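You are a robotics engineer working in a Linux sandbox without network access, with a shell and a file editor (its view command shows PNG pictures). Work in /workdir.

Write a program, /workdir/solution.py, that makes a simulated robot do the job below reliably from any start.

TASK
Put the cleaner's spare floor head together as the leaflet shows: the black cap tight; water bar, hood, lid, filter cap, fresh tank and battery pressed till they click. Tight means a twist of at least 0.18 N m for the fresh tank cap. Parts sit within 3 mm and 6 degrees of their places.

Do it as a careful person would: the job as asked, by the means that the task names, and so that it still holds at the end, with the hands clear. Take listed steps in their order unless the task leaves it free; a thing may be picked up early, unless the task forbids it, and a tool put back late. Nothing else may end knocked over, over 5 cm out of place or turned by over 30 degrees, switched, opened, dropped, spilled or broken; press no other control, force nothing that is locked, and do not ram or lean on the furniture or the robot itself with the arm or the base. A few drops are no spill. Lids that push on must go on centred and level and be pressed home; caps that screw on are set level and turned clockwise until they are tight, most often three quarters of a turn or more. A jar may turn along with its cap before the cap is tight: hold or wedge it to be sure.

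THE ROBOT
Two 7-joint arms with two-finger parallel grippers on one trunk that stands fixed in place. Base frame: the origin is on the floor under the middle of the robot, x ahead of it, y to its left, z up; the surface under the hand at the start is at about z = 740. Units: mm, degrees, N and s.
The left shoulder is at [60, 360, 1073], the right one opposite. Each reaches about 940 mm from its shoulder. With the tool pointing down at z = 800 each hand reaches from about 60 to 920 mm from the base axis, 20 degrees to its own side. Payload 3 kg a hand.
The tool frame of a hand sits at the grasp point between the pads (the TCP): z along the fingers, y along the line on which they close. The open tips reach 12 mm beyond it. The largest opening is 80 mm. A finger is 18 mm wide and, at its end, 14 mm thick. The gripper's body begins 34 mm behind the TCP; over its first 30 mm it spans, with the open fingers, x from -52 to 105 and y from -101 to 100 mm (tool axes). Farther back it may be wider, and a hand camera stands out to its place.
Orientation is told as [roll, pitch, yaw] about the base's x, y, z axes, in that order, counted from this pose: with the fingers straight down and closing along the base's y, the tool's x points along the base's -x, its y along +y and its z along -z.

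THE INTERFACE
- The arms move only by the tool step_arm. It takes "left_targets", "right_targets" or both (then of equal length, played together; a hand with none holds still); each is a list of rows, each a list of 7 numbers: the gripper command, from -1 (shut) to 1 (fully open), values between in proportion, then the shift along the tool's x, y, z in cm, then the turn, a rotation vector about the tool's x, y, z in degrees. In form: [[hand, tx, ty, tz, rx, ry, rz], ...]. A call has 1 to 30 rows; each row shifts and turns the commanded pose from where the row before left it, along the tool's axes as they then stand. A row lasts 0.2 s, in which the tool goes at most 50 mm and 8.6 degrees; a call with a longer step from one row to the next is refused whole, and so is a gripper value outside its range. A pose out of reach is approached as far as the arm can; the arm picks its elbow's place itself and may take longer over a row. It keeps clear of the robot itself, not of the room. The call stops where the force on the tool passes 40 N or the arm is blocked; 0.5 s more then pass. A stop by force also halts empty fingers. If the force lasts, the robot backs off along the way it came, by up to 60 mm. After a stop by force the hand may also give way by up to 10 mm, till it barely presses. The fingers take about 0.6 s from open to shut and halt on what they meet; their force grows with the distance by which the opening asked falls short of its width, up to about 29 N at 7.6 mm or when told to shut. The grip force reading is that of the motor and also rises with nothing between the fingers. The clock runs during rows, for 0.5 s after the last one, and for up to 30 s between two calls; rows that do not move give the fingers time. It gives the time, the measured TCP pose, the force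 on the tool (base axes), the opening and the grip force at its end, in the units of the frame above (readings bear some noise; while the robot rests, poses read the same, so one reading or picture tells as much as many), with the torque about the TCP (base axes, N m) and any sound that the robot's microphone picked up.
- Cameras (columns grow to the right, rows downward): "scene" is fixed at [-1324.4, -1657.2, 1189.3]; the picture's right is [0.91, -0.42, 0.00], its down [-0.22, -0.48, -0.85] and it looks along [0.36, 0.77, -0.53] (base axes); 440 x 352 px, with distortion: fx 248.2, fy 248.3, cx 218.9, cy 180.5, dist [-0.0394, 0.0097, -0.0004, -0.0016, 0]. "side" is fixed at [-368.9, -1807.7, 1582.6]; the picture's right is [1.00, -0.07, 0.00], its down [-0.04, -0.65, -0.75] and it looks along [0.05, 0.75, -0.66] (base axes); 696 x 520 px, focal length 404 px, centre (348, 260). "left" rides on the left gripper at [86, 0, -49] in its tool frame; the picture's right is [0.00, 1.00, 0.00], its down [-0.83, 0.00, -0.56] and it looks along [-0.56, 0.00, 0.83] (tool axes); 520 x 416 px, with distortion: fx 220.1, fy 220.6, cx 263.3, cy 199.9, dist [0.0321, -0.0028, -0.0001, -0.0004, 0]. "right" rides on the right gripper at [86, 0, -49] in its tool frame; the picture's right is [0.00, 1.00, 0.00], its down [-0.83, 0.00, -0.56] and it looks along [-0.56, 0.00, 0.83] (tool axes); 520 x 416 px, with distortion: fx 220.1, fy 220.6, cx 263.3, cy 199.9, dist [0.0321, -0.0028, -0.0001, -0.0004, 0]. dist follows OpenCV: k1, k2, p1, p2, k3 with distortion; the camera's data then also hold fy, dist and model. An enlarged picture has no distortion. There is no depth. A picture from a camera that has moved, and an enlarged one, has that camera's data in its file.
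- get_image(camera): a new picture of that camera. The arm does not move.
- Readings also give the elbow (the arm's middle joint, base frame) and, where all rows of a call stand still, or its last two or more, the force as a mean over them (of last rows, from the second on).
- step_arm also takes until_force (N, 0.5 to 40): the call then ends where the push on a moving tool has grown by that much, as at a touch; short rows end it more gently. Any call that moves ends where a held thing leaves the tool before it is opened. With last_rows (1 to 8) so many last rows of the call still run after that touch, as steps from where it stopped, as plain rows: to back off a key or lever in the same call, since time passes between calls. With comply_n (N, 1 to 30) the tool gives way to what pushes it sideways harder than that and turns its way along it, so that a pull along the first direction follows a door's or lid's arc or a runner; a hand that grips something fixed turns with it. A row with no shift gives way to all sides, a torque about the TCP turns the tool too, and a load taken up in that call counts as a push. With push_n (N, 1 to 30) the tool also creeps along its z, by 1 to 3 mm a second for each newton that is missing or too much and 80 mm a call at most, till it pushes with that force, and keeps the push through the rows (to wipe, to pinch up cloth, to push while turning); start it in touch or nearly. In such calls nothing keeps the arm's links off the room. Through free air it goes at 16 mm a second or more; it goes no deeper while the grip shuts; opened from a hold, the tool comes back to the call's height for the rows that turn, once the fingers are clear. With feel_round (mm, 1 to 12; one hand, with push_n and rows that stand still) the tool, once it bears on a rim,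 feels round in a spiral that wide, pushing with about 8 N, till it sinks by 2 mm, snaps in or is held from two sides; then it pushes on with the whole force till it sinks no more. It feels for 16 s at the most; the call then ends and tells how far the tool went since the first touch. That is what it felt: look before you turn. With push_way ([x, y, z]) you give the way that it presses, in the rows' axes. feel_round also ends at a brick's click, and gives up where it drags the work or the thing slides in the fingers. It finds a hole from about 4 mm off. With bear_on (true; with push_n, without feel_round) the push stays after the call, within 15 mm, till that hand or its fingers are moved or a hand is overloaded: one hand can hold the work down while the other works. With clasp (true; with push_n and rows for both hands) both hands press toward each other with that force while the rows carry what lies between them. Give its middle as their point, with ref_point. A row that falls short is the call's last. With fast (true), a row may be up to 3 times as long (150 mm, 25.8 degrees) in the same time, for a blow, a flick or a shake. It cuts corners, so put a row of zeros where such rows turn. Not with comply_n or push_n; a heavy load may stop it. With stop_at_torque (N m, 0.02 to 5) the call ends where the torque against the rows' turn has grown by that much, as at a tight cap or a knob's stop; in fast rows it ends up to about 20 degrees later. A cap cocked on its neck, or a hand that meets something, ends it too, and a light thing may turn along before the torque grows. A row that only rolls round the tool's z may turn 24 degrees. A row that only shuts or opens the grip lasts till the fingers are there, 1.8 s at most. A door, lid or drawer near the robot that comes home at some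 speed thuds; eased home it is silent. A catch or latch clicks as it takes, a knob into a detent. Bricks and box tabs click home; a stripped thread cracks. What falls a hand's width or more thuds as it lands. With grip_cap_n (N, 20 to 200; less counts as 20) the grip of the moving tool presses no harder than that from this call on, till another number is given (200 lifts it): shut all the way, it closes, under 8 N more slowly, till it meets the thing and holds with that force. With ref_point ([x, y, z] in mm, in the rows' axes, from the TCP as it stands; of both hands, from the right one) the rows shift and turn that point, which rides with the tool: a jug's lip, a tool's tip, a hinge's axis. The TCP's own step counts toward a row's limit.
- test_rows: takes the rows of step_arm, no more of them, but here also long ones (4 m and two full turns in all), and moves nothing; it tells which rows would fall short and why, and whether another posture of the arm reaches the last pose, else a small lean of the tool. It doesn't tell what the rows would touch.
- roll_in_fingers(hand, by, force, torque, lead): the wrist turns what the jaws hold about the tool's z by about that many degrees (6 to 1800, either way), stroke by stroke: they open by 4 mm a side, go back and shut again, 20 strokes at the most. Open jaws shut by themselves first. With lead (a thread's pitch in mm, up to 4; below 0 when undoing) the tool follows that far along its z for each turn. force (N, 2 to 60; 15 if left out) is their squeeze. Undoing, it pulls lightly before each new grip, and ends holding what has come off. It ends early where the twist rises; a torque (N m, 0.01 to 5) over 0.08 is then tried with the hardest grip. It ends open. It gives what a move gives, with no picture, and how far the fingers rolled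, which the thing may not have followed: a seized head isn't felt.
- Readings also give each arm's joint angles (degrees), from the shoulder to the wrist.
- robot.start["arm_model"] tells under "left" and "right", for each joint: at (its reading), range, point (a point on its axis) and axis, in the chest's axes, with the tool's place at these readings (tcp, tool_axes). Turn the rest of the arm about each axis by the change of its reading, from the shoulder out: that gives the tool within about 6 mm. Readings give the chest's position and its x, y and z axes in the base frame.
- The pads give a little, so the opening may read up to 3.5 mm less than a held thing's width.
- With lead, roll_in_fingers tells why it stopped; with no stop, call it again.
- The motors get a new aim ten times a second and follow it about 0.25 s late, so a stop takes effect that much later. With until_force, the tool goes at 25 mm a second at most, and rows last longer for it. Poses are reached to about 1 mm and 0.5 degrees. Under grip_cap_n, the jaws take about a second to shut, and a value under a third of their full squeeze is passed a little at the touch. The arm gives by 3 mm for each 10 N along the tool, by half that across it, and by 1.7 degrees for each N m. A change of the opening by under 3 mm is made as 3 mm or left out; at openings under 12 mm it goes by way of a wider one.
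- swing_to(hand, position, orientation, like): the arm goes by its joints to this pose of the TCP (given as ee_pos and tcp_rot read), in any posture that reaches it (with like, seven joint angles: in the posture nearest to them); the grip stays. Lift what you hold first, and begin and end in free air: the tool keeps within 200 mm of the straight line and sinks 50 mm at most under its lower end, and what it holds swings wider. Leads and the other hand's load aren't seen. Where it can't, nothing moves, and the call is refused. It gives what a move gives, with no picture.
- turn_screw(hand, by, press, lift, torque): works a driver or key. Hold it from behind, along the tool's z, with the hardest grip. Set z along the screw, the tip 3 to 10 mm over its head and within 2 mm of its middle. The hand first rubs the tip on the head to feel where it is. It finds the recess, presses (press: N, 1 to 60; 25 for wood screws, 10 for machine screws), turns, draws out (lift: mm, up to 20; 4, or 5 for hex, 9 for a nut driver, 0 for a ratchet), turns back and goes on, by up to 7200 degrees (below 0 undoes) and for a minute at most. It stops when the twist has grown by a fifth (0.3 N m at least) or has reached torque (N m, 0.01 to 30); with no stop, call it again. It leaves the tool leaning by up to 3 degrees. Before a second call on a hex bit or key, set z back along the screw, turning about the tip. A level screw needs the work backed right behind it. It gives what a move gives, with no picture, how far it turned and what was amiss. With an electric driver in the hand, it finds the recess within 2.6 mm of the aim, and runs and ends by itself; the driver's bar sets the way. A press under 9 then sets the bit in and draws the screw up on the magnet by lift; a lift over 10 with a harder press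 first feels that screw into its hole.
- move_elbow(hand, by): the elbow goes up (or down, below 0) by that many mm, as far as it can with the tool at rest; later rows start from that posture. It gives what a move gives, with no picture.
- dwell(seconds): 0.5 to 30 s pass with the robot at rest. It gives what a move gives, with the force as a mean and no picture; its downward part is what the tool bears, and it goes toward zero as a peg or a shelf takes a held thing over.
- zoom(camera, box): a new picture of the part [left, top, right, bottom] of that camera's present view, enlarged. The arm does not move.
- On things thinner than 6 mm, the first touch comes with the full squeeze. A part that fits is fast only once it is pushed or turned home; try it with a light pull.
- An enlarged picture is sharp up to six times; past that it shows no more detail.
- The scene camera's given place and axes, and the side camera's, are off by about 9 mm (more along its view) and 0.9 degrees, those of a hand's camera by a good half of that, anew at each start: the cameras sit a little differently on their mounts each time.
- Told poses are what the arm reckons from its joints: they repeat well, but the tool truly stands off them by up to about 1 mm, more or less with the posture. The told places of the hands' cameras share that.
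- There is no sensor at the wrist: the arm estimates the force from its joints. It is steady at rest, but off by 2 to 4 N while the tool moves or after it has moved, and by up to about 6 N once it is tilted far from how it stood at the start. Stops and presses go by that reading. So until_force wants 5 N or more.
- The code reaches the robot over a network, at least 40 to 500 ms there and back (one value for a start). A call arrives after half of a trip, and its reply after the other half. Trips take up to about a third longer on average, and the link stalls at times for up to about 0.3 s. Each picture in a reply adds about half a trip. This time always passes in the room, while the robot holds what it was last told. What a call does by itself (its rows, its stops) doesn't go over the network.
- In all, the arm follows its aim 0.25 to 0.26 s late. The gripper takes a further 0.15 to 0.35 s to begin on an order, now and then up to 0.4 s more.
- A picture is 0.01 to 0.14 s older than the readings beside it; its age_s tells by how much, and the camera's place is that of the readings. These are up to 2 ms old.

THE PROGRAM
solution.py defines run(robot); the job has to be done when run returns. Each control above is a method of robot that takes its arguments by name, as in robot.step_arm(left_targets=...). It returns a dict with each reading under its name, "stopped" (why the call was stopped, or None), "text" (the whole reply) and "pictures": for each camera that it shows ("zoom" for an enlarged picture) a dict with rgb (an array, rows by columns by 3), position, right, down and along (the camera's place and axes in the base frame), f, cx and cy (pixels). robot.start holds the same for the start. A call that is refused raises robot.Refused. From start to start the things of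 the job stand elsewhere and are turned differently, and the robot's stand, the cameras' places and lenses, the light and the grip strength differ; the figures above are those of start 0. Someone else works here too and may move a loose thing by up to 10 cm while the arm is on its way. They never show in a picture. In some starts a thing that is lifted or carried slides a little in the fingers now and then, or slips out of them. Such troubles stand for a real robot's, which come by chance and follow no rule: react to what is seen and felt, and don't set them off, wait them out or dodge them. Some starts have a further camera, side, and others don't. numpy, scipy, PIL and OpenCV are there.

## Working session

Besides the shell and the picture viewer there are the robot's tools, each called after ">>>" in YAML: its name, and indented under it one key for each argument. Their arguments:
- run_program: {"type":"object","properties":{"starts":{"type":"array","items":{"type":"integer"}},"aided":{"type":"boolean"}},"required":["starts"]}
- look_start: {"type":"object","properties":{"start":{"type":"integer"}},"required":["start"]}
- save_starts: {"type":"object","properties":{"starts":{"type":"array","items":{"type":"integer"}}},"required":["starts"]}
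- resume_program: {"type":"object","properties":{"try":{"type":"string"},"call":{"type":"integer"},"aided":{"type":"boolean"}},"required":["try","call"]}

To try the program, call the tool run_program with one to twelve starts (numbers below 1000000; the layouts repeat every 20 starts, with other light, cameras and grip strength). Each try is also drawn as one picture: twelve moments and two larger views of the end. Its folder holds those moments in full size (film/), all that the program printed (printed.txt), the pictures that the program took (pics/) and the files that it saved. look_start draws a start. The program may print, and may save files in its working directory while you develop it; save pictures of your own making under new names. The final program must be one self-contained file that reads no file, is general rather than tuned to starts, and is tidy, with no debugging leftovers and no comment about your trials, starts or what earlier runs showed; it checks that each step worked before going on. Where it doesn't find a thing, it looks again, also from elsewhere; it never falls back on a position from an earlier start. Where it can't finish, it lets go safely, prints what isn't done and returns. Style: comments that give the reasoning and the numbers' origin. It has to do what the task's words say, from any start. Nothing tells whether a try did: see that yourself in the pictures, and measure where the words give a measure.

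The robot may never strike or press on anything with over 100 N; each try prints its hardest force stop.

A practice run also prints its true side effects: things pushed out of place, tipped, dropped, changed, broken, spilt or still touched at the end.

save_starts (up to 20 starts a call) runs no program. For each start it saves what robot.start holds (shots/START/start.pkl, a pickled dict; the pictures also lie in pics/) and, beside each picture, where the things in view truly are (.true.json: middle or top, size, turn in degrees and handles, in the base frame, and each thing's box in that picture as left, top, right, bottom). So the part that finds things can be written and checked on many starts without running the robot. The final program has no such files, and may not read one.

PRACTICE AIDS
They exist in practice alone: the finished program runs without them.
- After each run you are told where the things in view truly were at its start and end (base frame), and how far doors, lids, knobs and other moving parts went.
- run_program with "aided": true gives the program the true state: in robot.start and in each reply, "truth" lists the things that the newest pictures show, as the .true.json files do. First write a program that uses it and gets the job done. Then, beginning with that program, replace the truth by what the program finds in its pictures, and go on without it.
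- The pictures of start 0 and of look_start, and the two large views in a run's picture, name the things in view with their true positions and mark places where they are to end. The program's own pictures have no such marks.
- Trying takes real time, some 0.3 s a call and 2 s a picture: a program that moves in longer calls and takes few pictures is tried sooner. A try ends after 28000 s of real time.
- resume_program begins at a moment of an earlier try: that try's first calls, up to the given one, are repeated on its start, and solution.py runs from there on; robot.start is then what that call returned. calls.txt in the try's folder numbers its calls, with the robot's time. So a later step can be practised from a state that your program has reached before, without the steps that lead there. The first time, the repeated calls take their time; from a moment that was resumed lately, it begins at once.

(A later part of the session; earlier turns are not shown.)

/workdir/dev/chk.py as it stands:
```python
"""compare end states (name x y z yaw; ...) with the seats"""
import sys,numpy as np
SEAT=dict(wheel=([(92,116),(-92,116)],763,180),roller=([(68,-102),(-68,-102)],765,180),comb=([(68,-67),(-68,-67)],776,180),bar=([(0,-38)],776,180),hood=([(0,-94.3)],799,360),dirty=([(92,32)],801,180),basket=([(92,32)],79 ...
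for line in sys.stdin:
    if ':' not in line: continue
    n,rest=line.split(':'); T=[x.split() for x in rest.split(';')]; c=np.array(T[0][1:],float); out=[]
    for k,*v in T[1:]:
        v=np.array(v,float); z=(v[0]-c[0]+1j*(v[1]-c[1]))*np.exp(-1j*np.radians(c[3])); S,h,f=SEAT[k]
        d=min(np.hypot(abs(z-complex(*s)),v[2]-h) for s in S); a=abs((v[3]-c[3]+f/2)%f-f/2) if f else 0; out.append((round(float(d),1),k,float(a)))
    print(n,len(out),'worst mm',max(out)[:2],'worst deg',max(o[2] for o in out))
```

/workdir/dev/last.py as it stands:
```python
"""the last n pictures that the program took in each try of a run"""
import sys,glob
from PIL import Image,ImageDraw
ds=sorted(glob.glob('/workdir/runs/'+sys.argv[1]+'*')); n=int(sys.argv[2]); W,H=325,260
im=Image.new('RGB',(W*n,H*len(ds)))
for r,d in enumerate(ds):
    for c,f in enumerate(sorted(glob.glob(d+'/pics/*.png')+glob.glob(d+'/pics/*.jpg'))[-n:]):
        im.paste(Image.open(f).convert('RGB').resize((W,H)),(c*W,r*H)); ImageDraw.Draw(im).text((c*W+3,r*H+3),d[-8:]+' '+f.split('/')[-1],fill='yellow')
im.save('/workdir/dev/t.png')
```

View /workdir/dev/t.png

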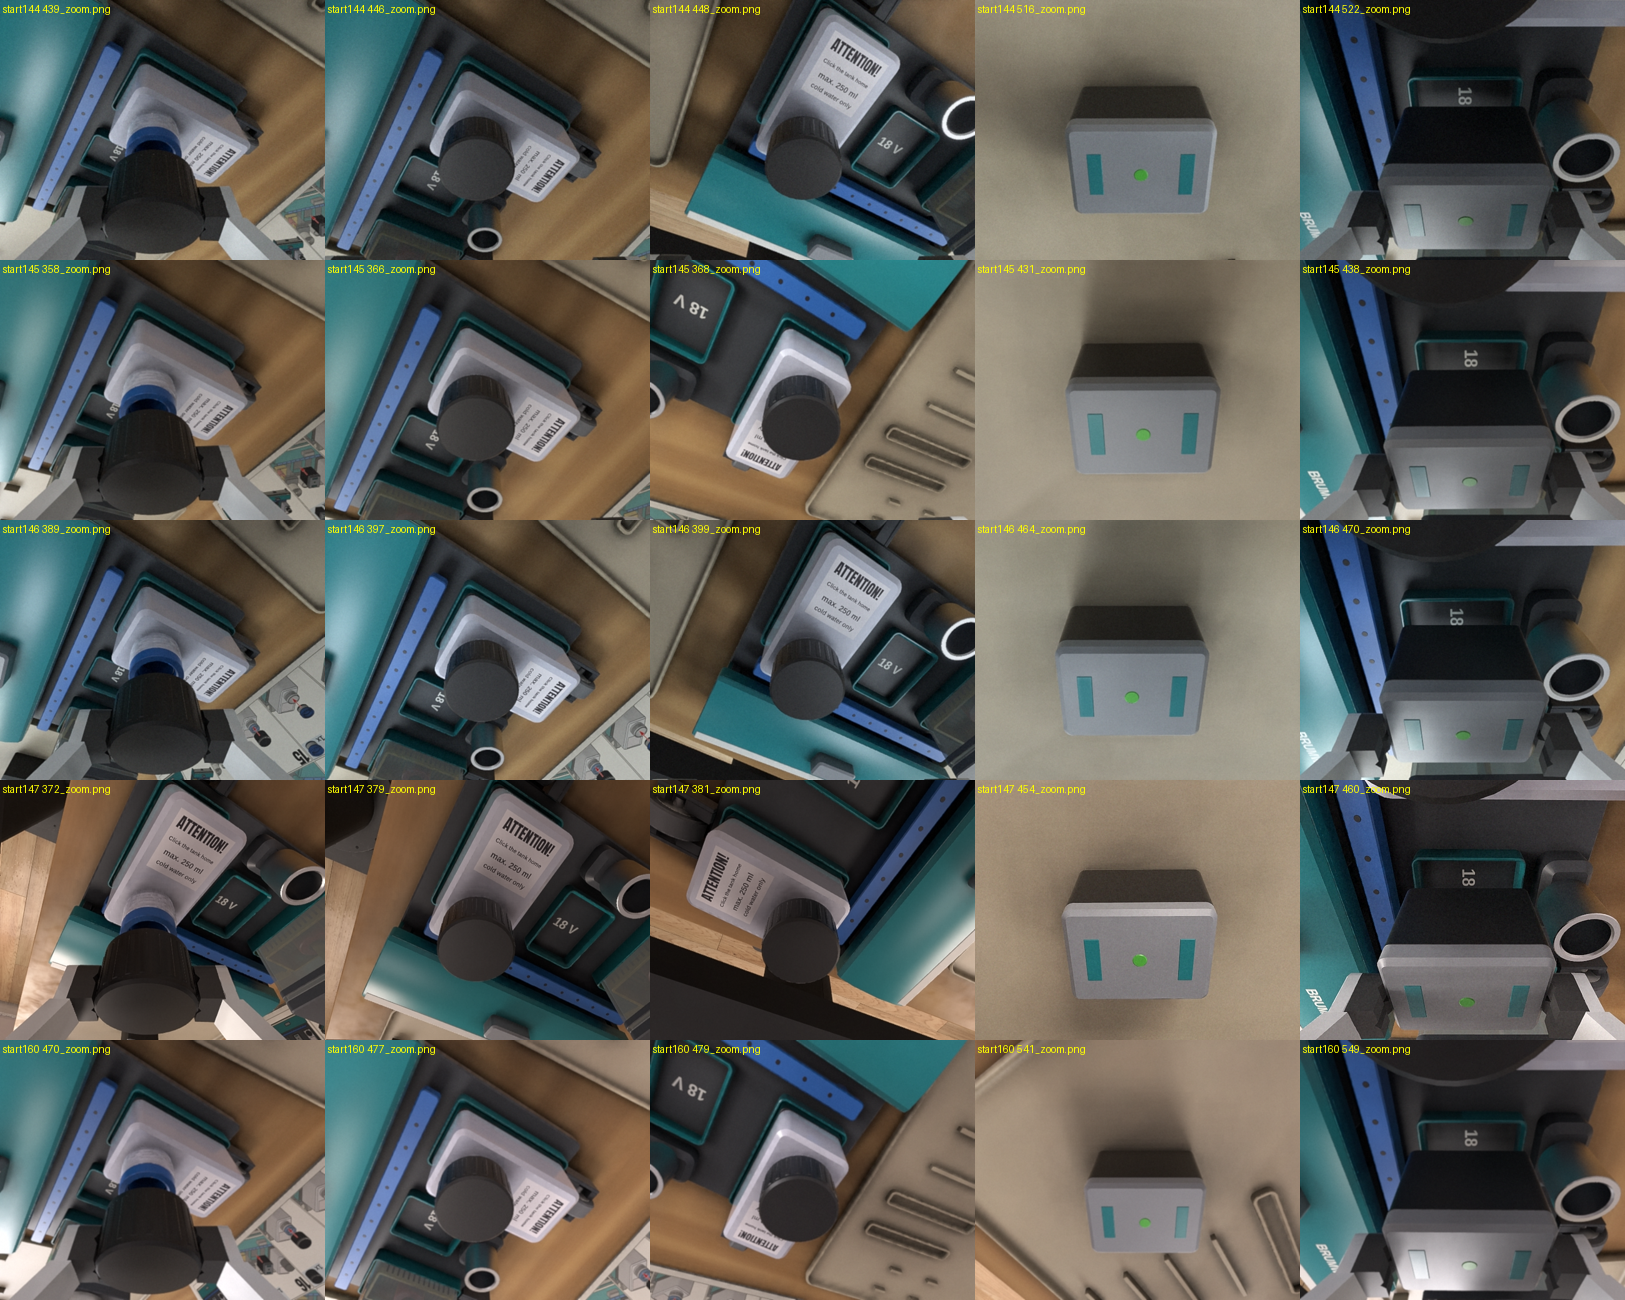

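>>> run_program:
  starts: [148,149,150,151,154]

```text
start 148: the program ran to its end; ended at 845 s after 403 calls; force stops 0; side effects: none; picture: runs/054_start148/film.png
truly, at the start (base frame, mm): floor head chassis middle [413.0, 44.0, 778.0], turned 6.0 degrees; rear wheel middle [573.0, 377.0, 766.0], turned -90.0 degrees; short roller middle [331.0, 309.0, 767.0], turned -90.0 degrees; lint comb middle [469.0, 309.0, 758.0], turned -90.0 degrees; rear wheel middle [573.0, 323.0, 766.0], turned -90.0 degrees; short roller middle [408.0, 309.0, 767.0], turned -90.0 degrees; lint comb middle [511.0, 309.0, 758.0], turned -90.0 degrees; small dirty-water tank middle [685.0, -239.0, 779.0], turned -112.0 degrees; dirt basket middle [546.0, -359.0, 777.0], turned -91.0 degrees; red float middle [367.0, -235.0, 756.0], turned -91.0 degrees; foam filter middle [369.0, -169.0, 755.0], turned -91.0 degrees; inlet sieve middle [375.0, -293.0, 755.0], turned -16.0 degrees; water bar middle [311.0, -266.0, 757.0], turned -91.0 degrees; roller hood middle [452.0, 450.0, 763.0], turned 0.0 degrees; dirty tank lid middle [419.0, -356.0, 757.0], turned -91.0 degrees; filter cap middle [441.0, -173.0, 757.0], turned -91.0 degrees
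truly, at the end (base frame, mm): floor head chassis middle [413.0, 44.0, 778.0], turned 5.0 degrees; rear wheel middle [494.0, 169.0, 763.0], turned -175.0 degrees; short roller middle [354.0, -64.0, 765.0], turned -174.0 degrees; lint comb middle [488.0, -16.0, 776.0], turned -174.0 degrees; rear wheel middle [311.0, 151.0, 763.0], turned -176.0 degrees; short roller middle [492.0, -51.0, 765.0], turned -175.0 degrees; lint comb middle [352.0, -29.0, 776.0], turned -175.0 degrees; small dirty-water tank middle [502.0, 85.0, 801.0], turned 5.0 degrees; dirt basket middle [502.0, 86.0, 799.0], turned -175.0 degrees; red float middle [502.0, 86.0, 782.0], turned 155.0 degrees; foam filter middle [502.0, 86.0, 860.0], turned -86.0 degrees; inlet sieve middle [321.0, 45.0, 846.0], turned -11.0 degrees; water bar middle [417.0, 6.0, 776.0], turned -175.0 degrees; roller hood middle [422.0, -50.0, 799.0], turned 5.0 degrees; dirty tank lid middle [502.0, 85.0, 848.0], turned 5.0 degrees; filter cap middle [502.0, 85.0, 863.0], turned -116.0 degrees
All parts are fitted. 6 catches have clicked; the cap bore 0.59 N m.

start 149: the program ran to its end; ended at 769 s after 401 calls; force stops 2, the hardest at 40 N; side effects: none; picture: runs/054_start149/film.png
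truly, at the start (base frame, mm): floor head chassis middle [428.0, 135.0, 778.0], turned -91.0 degrees; rear wheel middle [544.0, 439.0, 766.0], turned 5.0 degrees; short roller middle [331.0, 409.0, 767.0], turned -90.0 degrees; lint comb middle [469.0, 409.0, 758.0], turned -90.0 degrees; rear wheel middle [643.0, 393.0, 762.0], turned 164.0 degrees; short roller middle [408.0, 409.0, 767.0], turned -90.0 degrees; lint comb middle [511.0, 409.0, 758.0], turned -90.0 degrees; small dirty-water tank middle [542.0, -74.0, 783.0], turned -89.0 degrees; dirt basket middle [547.0, -252.0, 777.0], turned -89.0 degrees; red float middle [363.0, -135.0, 756.0], turned -89.0 degrees; foam filter middle [362.0, -69.0, 755.0], turned -89.0 degrees; inlet sieve middle [354.0, -200.0, 755.0], turned -89.0 degrees; water bar middle [308.0, -168.0, 757.0], turned -89.0 degrees; roller hood middle [452.0, 550.0, 763.0], turned 0.0 degrees; dirty tank lid middle [419.0, -254.0, 757.0], turned -89.0 degrees; filter cap middle [434.0, -70.0, 757.0], turned -89.0 degrees
truly, at the end (base frame, mm): floor head chassis middle [428.0, 135.0, 778.0], turned -91.0 degrees; rear wheel middle [547.0, 224.0, 763.0], turned 89.0 degrees; short roller middle [328.0, 206.0, 765.0], turned -91.0 degrees; lint comb middle [360.0, 69.0, 776.0], turned -91.0 degrees; rear wheel middle [541.0, 40.0, 763.0], turned -91.0 degrees; short roller middle [325.0, 70.0, 765.0], turned -91.0 degrees; lint comb middle [362.0, 204.0, 776.0], turned -91.0 degrees; small dirty-water tank middle [458.0, 43.0, 801.0], turned 89.0 degrees; dirt basket middle [459.0, 43.0, 799.0], turned -91.0 degrees; red float middle [459.0, 43.0, 782.0], turned -134.0 degrees; foam filter middle [459.0, 43.0, 860.0], turned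 -139.0 degrees; water bar middle [390.0, 136.0, 776.0], turned -91.0 degrees; roller hood middle [333.0, 137.0, 799.0], turned -91.0 degrees; dirty tank lid middle [458.0, 43.0, 848.0], turned -91.0 degrees; filter cap middle [458.0, 43.0, 863.0], turned -106.0 degrees; small fresh-water tank middle [462.0, 227.0, 806.0], turned -91.0 degrees
All parts are fitted. 6 catches have clicked; the cap bore 0.68 N m.

start 150: the program ran to its end; ended at 1094 s after 474 calls; force stops 0; side effects: none; picture: runs/054_start150/film.png
truly, at the start (base frame, mm): floor head chassis middle [452.0, 97.0, 778.0], turned -84.0 degrees; rear wheel middle [647.0, 388.0, 762.0], turned -124.0 degrees; short roller middle [331.0, 359.0, 767.0], turned -90.0 degrees; lint comb middle [469.0, 359.0, 758.0], turned -90.0 degrees; rear wheel middle [573.0, 373.0, 766.0], turned -90.0 degrees; short roller middle [408.0, 359.0, 767.0], turned -90.0 degrees; lint comb middle [511.0, 359.0, 758.0], turned -90.0 degrees; small dirty-water tank middle [550.0, -125.0, 783.0], turned -90.0 degrees; dirt basket middle [552.0, -303.0, 777.0], turned -90.0 degrees; red float middle [370.0, -183.0, 756.0], turned -90.0 degrees; foam filter middle [370.0, -117.0, 755.0], turned -90.0 degrees; inlet sieve middle [360.0, -247.0, 755.0], turned -90.0 degrees; water bar middle [314.0, -215.0, 757.0], turned -90.0 degrees; roller hood middle [452.0, 500.0, 763.0], turned 0.0 degrees; dirty tank lid middle [424.0, -303.0, 757.0], turned -90.0 degrees; filter cap middle [442.0, -119.0, 757.0], turned -90.0 degrees
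truly, at the end (base frame, mm): floor head chassis middle [451.0, 97.0, 778.0], turned -84.0 degrees; rear wheel middle [556.0, 202.0, 763.0], turned -84.0 degrees; lint comb middle [377.0, 158.0, 776.0], turned -84.0 degrees; rear wheel middle [576.0, 19.0, 763.0], turned -84.0 degrees; short roller middle [358.0, 19.0, 765.0], turned -84.0 degrees; lint comb middle [392.0, 23.0, 776.0], turned -84.0 degrees; small dirty-water tank middle [494.0, 10.0, 801.0], turned -84.0 degrees; dirt basket middle [494.0, 10.0, 799.0], turned -83.0 degrees; red float middle [494.0, 11.0, 782.0], turned -127.0 degrees; foam filter middle [494.0, 9.0, 860.0], turned -152.0 degrees; water bar middle [414.0, 93.0, 776.0], turned -84.0 degrees; roller hood middle [357.0, 87.0, 799.0], turned -84.0 degrees; dirty tank lid middle [494.0, 10.0, 848.0], turned -84.0 degrees; filter cap middle [494.0, 10.0, 863.0], turned -128.0 degrees; small fresh-water tank middle [473.0, 192.0, 806.0], turned -84.0 degrees; fresh tank cap middle [450.0, 190.0, 848.0], turned 152.0 degrees
All parts are fitted. 6 catches have clicked; the cap bore 0.66 N m.

start 151: the program ran to its end; ended at 921 s after 441 calls; force stops 0; side effects: none; picture: runs/054_start151/film.png
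truly, at the start (base frame, mm): floor head chassis middle [447.0, 158.0, 778.0], turned 4.0 degrees; rear wheel middle [623.0, 477.0, 766.0], turned -90.0 degrees; short roller middle [381.0, 409.0, 767.0], turned -90.0 degrees; lint comb middle [519.0, 409.0, 758.0], turned -90.0 degrees; rear wheel middle [692.0, 505.0, 762.0], turned -14.0 degrees; short roller middle [458.0, 409.0, 767.0], turned -90.0 degrees; lint comb middle [561.0, 409.0, 758.0], turned -90.0 degrees; small dirty-water tank middle [591.0, -87.0, 783.0], turned -89.0 degrees; dirt basket middle [595.0, -265.0, 777.0], turned -89.0 degrees; red float middle [412.0, -147.0, 756.0], turned -89.0 degrees; foam filter middle [411.0, -81.0, 755.0], turned -89.0 degrees; inlet sieve middle [409.0, -198.0, 755.0], turned 157.0 degrees; water bar middle [356.0, -180.0, 757.0], turned -89.0 degrees; roller hood middle [502.0, 550.0, 763.0], turned 0.0 degrees; dirty tank lid middle [467.0, -267.0, 757.0], turned -89.0 degrees; filter cap middle [483.0, -82.0, 757.0], turned -89.0 degrees
truly, at the end (base frame, mm): floor head chassis middle [447.0, 158.0, 778.0], turned 4.0 degrees; rear wheel middle [533.0, 279.0, 763.0], turned -177.0 degrees; short roller middle [386.0, 51.0, 765.0], turned -176.0 degrees; lint comb middle [519.0, 95.0, 776.0], turned 3.0 degrees; rear wheel middle [348.0, 268.0, 763.0], turned 4.0 degrees; short roller middle [522.0, 61.0, 765.0], turned 4.0 degrees; lint comb middle [384.0, 87.0, 776.0], turned -176.0 degrees; small dirty-water tank middle [538.0, 196.0, 801.0], turned 4.0 degrees; dirt basket middle [537.0, 195.0, 799.0], turned 4.0 degrees; red float middle [537.0, 195.0, 782.0], turned -41.0 degrees; foam filter middle [538.0, 195.0, 860.0], turned -87.0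 degrees; inlet sieve middle [354.0, 161.0, 846.0], turned 178.0 degrees; water bar middle [449.0, 120.0, 776.0], turned 4.0 degrees; roller hood middle [453.0, 63.0, 799.0], turned 3.0 degrees; dirty tank lid middle [538.0, 196.0, 848.0], turned 4.0 degrees; filter cap middle [538.0, 196.0, 863.0], turned -71.0 degrees
All parts are fitted. 6 catches have clicked; the cap bore 0.61 N m.

start 154: the program ran to its end; ended at 738 s after 404 calls; force stops 1, the hardest at 40 N; side effects: none; picture: runs/054_start154/film.png
truly, at the start (base frame, mm): floor head chassis middle [508.0, 157.0, 778.0], turned -96.0 degrees; rear wheel middle [623.0, 477.0, 766.0], turned -90.0 degrees; short roller middle [381.0, 409.0, 767.0], turned -90.0 degrees; lint comb middle [519.0, 409.0, 758.0], turned -90.0 degrees; rear wheel middle [623.0, 423.0, 766.0], turned -90.0 degrees; short roller middle [458.0, 409.0, 767.0], turned -90.0 degrees; lint comb middle [577.0, 429.0, 758.0], turned 87.0 degrees; small dirty-water tank middle [603.0, -85.0, 783.0], turned -91.0 degrees; dirt basket middle [603.0, -263.0, 777.0], turned -91.0 degrees; red float middle [409.0, -127.0, 756.0], turned -107.0 degrees; foam filter middle [423.0, -75.0, 755.0], turned -91.0 degrees; inlet sieve middle [411.0, -205.0, 755.0], turned -91.0 degrees; water bar middle [366.0, -172.0, 757.0], turned -91.0 degrees; roller hood middle [502.0, 550.0, 763.0], turned 0.0 degrees; dirty tank lid middle [475.0, -261.0, 757.0], turned -91.0 degrees; filter cap middle [495.0, -78.0, 757.0], turned -91.0 degrees
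truly, at the end (base frame, mm): floor head chassis middle [508.0, 157.0, 778.0], turned -96.0 degrees; rear wheel middle [632.0, 237.0, 763.0], turned -96.0 degrees; short roller middle [413.0, 235.0, 765.0], turned 84.0 degrees; rear wheel middle [614.0, 54.0, 763.0], turned -95.0 degrees; small dirty-water tank middle [531.0, 63.0, 801.0], turned 84.0 degrees; dirt basket middle [532.0, 63.0, 799.0], turned -96.0 degrees; red float middle [532.0, 63.0, 782.0], turned -125.0 degrees; foam filter middle [532.0, 63.0, 860.0], turned -126.0 degrees; inlet sieve middle [527.0, 248.0, 847.0], turned -52.0 degrees; water bar middle [470.0, 161.0, 776.0], turned -96.0 degrees; roller hood middle [414.0, 167.0, 799.0], turned -96.0 degrees; dirty tank lid middle [531.0, 63.0, 848.0], turned -96.0 degrees; filter cap middle [531.0, 63.0, 863.0], turned -155.0 degrees; small fresh-water tank middle [549.0, 246.0, 806.0], turned -96.0 degrees; fresh tank cap middle [526.0, 248.0, 848.0], turned -180.0 degrees; battery pack middle [522.0, 156.0, 786.0], turned -97.0 degrees
All parts are fitted. 6 catches have clicked; the cap bore 0.70 N m.
```

```bash
cd /workdir && python3 dev/chk.py <<'EOF'
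148: c 413 44 778 5.5; wheel 494 169 763 -175; roller 354 -64 765 -174; comb 488 -16 776 -174; wheel 311 151 763 -176; roller 492 -51 765 -175; comb 352 -29 776 -175; dirty 502 85 801 5; basket 502 86 799 -175; float 502 86 782 155; foam 502 86 860 -86; sieve 321 45 846 -11; bar 417 6 776 -175; hood 422 -50 799 5; lid 502 85 848 5; fcap 502 85 863 -116
149: c 428 135 778 -91; wheel 547 224 763 89; roller 328 206 765 -91; comb 360 69 776 -91; wheel 541 40 763 -91; roller 325 70 765 -91; comb 362 204 776 -91; dirty 458 43 801 89; basket 459 43 799 -91; float 459 43 782 -134; foam 459 43 860 -139; bar 390 136 776 -91; hood 333 137 799 -91; lid 458 43 848 -91; fcap 458 43 863 -106; fresh 462 227 806 -91
150: c 451 97 778 -84; wheel 556 202 763 -84; comb 377 158 776 -84; wheel 576 19 763 -84; roller 358 19 765 -84; comb 392 23 776 -84; dirty 494 10 801 -84; basket 494 10 799 -83; float 494 11 782 -127; foam 494 9 860 -152; bar 414 93 776 -84; hood 357 87 799 -84; lid 494 10 848 -84; fcap 494 10 863 -128; fresh 473 192 806 -84; cap 450 190 848 152
151: c 447 158 778 4; wheel 533 279 763 -177; roller 386 51 765 -176; comb 519 95 776 3; wheel 348 268 763 4; roller 522 61 765 4; comb 384 87 776 -176; dirty 538 196 801 4; basket 537 195 799 4; float 537 195 782 -41; foam 538 195 860 -87; sieve 354 161 846 178; bar 449 120 776 4; hood 453 63 799 3; lid 538 196 848 4; fcap 538 196 863 -71
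154: c 508 157 778 -96; wheel 632 237 763 -96; roller 413 235 765 84; wheel 614 54 763 -95; dirty 531 63 801 84; basket 532 63 799 -96; float 532 63 782 -125; foam 532 63 860 -126; sieve 527 248 847 -52; bar 470 161 776 -96; hood 414 167 799 -96; lid 531 63 848 -96; fcap 531 63 863 -155; fresh 549 246 806 -96; cap 526 248 848 -180; batt 522 156 786 -97
EOF
for r in 149 154; do echo == $r; head -3 runs/054_start$r/calls.txt | cut -c1-250; grep -n -i "force\b\|stopped\|blocked" runs/054_start$r/calls.txt | grep -v until_force | head -8 | cut -c1-300; done; cmp solution.py runs/054_start154/solution.py && echo same
python3 - <<'EOF'
from PIL import Image
import glob
rs=sorted(glob.glob('/workdir/runs/05[34]_start*'))
print(Image.open(rs[0]+'/film.png').size, Image.open(sorted(glob.glob(rs[0]+'/film/*'))[-1]).size)
EOF
```

```text
148 15 worst mm (1.5, 'roller') worst deg 1.5
149 15 worst mm (1.7, 'wheel') worst deg 0.0
150 15 worst mm (2.7, 'float') worst deg 1.0
151 15 worst mm (2.6, 'wheel') worst deg 1.0
154 15 worst mm (2.0, 'foam') worst deg 1.0
== 149
1 2.6 s step_arm
2 4.8 s step_arm
3 6.8 s step_arm
== 154
1 2.6 s step_arm
2 4.8 s step_arm
3 6.9 s step_arm
same
(1280, 1000) (640, 400)
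```

View /workdir/runs/054_start149/film.png

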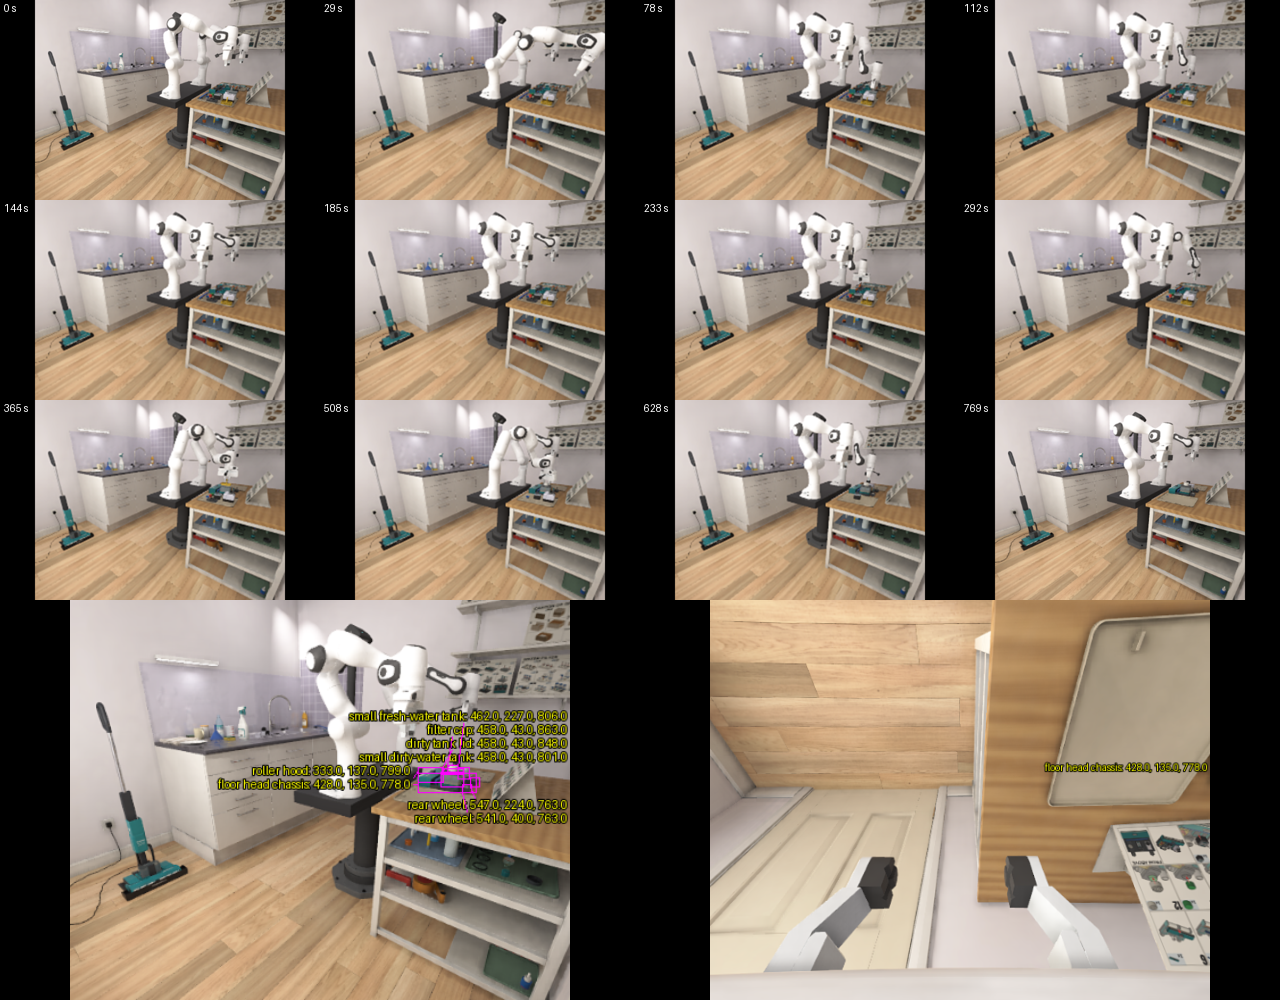

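```bash
cd /workdir && python3 dev/last.py 054 5 && for r in 148 149 154; do echo == $r; awk '{print $4}' runs/054_start$r/calls.txt | sort | uniq -c | tr '\n' ' '; echo; grep -v 'step_arm$\|zoom$\|get_image$' runs/054_start$r/calls.txt | head -20 | tr '\n' ';'; echo; cat runs/054_start$r/printed.txt; done; cat dev/sheet.py
```

```text
== 148
      9 get_image      12 move_elbow     330 step_arm      52 zoom 
72 154.6 s move_elbow;74 161.9 s move_elbow;81 177.9 s move_elbow;91 196.6 s move_elbow;163 344.2 s move_elbow;178 372.9 s move_elbow;217 454.4 s move_elbow;316 653.6 s move_elbow;319 659.1 s move_elbow;348 734.1 s move_elbow;379 795.9 s move_elbow;403 845.2 s move_elbow;
All parts are fitted. 6 catches have clicked; the cap bore 0.59 N m.
== 149
      8 get_image      18 move_elbow     322 step_arm      53 zoom 
73 152.1 s move_elbow;76 156.2 s move_elbow;81 166.6 s move_elbow;89 178.8 s move_elbow;95 193.0 s move_elbow;100 204.0 s move_elbow;108 215.5 s move_elbow;117 233.5 s move_elbow;125 245.8 s move_elbow;128 253.8 s move_elbow;147 287.8 s move_elbow;150 293.7 s move_elbow;165 323.1 s move_elbow;172 338.9 s move_elbow;230 439.7 s move_elbow;233 447.1 s move_elbow;297 564.5 s move_elbow;379 728.7 s move_elbow;
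All parts are fitted. 6 catches have clicked; the cap bore 0.68 N m.
== 154
      9 get_image      15 move_elbow     327 step_arm      53 zoom 
63 121.7 s move_elbow;95 181.1 s move_elbow;111 208.2 s move_elbow;119 219.1 s move_elbow;122 226.8 s move_elbow;141 259.9 s move_elbow;163 304.0 s move_elbow;171 313.8 s move_elbow;223 411.1 s move_elbow;231 426.6 s move_elbow;242 439.8 s move_elbow;250 452.5 s move_elbow;259 470.4 s move_elbow;352 649.5 s move_elbow;383 700.9 s move_elbow;
All parts are fitted. 6 catches have clicked; the cap bore 0.70 N m.
import cv2,numpy as np,glob,json,os,sys
run,lo,n=sys.argv[1],int(sys.argv[2]),int(sys.argv[3]); zo=len(sys.argv)>4
fs=[f for f in sorted(glob.glob(f'/workdir/runs/{run}/pics/*.png')) if lo<=int(os.path.basename(f)[:3]) and (not zo or 'zoom' in f)][:n]
ims=[]
for f in fs:
    im=cv2.resize(cv2.imread(f),(320,256)); j=json.load(open(f[:-3]+'json')); cv2.putText(im,os.path.basename(f)[:-4]+str(np.round(j['position']).astype(int).tolist()),(3,14),0,.45,(0,255,255),1); ims.append(im)
ims+=[ims[0]*0]*(-len(ims)%5)
cv2.imwrite('/workdir/dev/t.png',np.vstack([np.hstack(ims[i:i+5]) for i in range(0,len(ims),5)]))
```

View /workdir/dev/t.png

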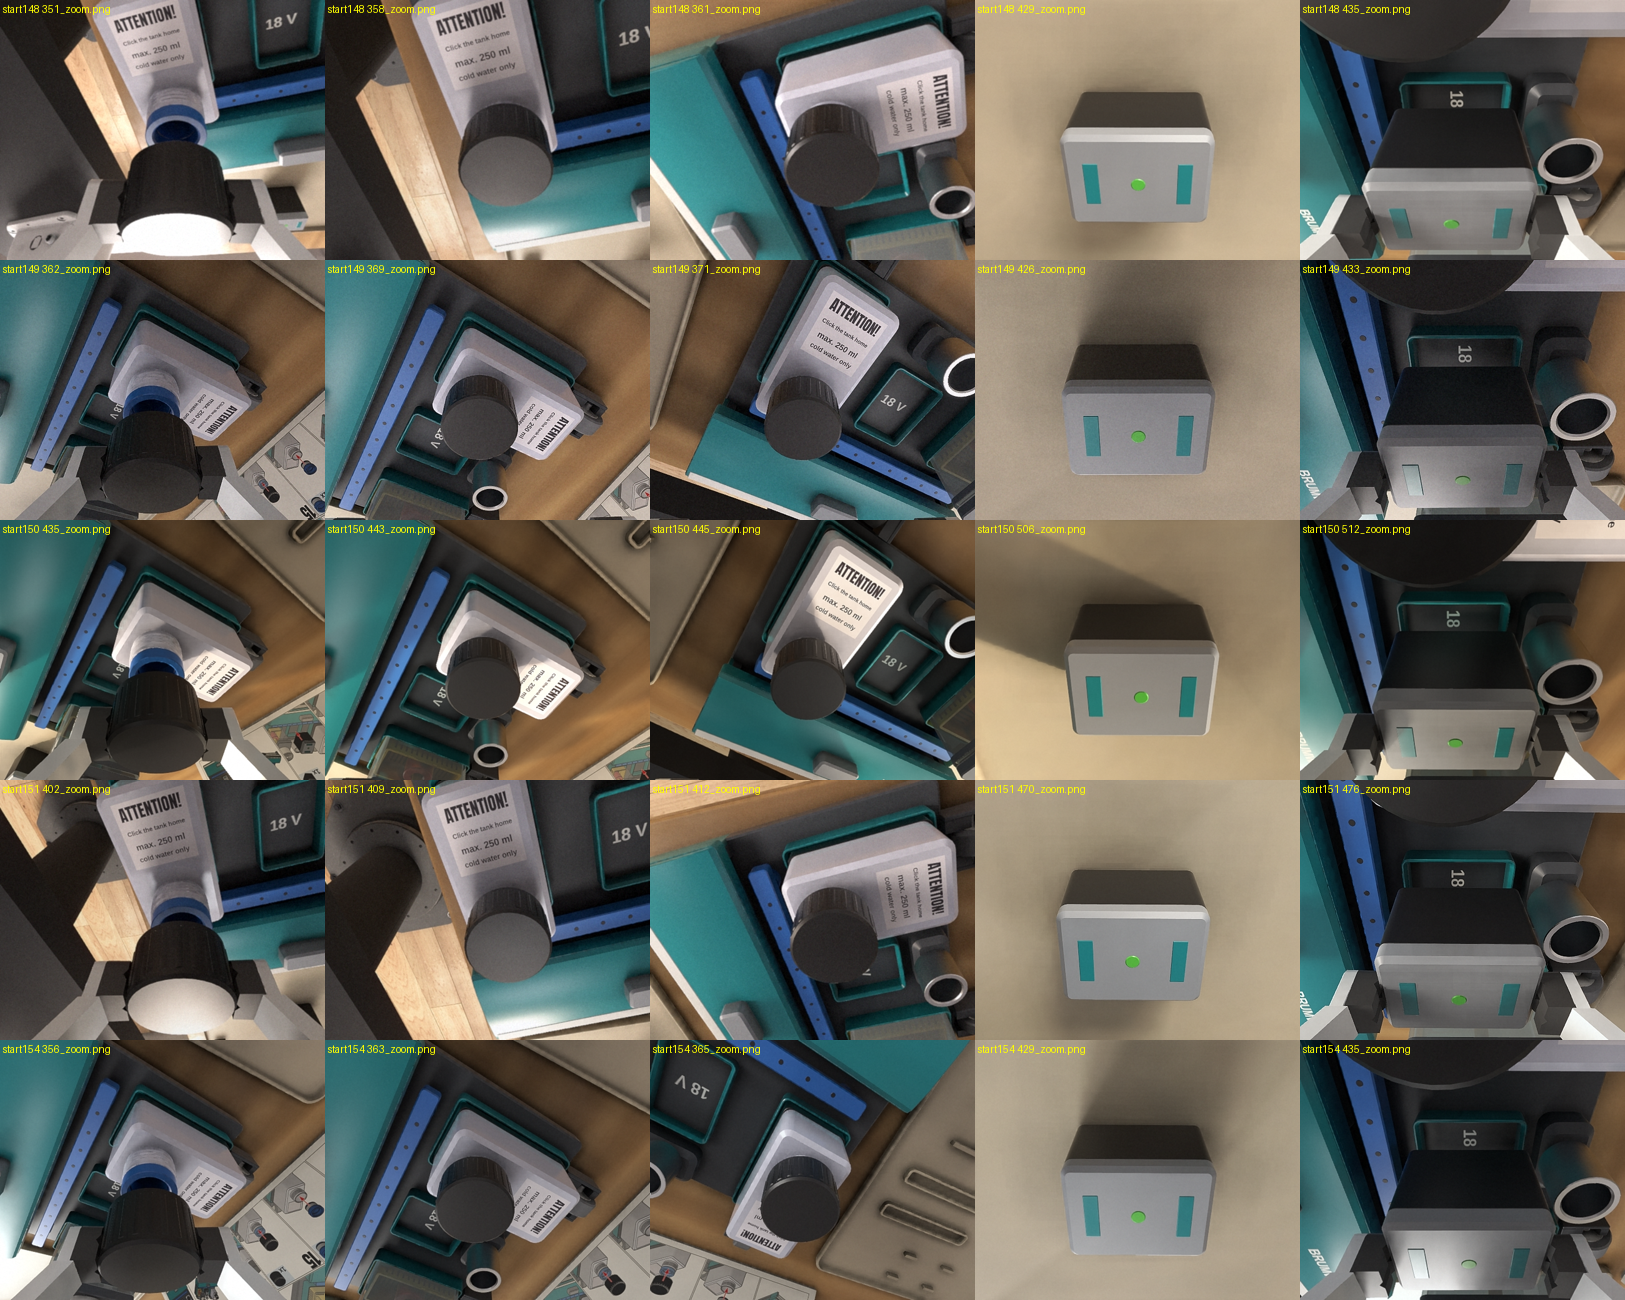

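```bash
cd /workdir && for d in runs/05[34]_start*; do echo $d $(awk '{print $4}' $d/calls.txt | sort | uniq -c | tr '\n' ' ') '| wide at:' $(grep get_image $d/calls.txt | awk 'NR>6{printf "%d ", $2}'); done
python3 - <<'EOF'
import cv2,numpy as np,glob,os
for run in ('053_start144','054_start150','053_start160'):
    fs=[f for f in sorted(glob.glob(f'/workdir/runs/{run}/pics/*.png')) if not os.path.basename(f).startswith('000')][12:]
    ims=[]
    for f in fs:
        im=cv2.resize(cv2.imread(f),(180,144),interpolation=cv2.INTER_AREA); cv2.putText(im,os.path.basename(f)[:-4],(2,11),0,.4,(0,255,255),1); ims.append(im)
    ims+=[ims[0]*0]*(-len(ims)%10)
    cv2.imwrite(f'/workdir/dev/all_{run[-3:]}.png',np.vstack([np.hstack(ims[i:i+10]) for i in range(0,len(ims),10)]))
EOF
```

```text
runs/053_start144 23 get_image 22 move_elbow 382 step_arm 1 swing_to 57 zoom | wide at: 73 76 79 324 367 588 590 594 596 602 605 662 665 669 671 677 680
runs/053_start145 8 get_image 10 move_elbow 328 step_arm 55 zoom | wide at: 293 338
runs/053_start146 10 get_image 21 move_elbow 349 step_arm 56 zoom | wide at: 283 284 305 322
runs/053_start147 9 get_image 15 move_elbow 348 step_arm 53 zoom | wide at: 282 309 324
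runs/053_start160 42 get_image 7 move_elbow 407 step_arm 58 zoom | wide at: 85 87 90 92 97 100 163 165 167 318 342 356 399 400 402 590 592 595 597 602 605 651 652 654 657 660 663 665 670 673 736 738 742 744 750 752
runs/054_start148 9 get_image 12 move_elbow 330 step_arm 52 zoom | wide at: 278 300 315
runs/054_start149 8 get_image 18 move_elbow 322 step_arm 53 zoom | wide at: 267 303
runs/054_start150 20 get_image 25 move_elbow 373 step_arm 56 zoom | wide at: 321 360 626 628 632 636 642 645 711 716 720 723 729 732
runs/054_start151 18 get_image 20 move_elbow 349 step_arm 54 zoom | wide at: 270 300 315 531 533 536 572 575 578 581 586 589
runs/054_start154 9 get_image 15 move_elbow 327 step_arm 53 zoom | wide at: 240 254 269
```

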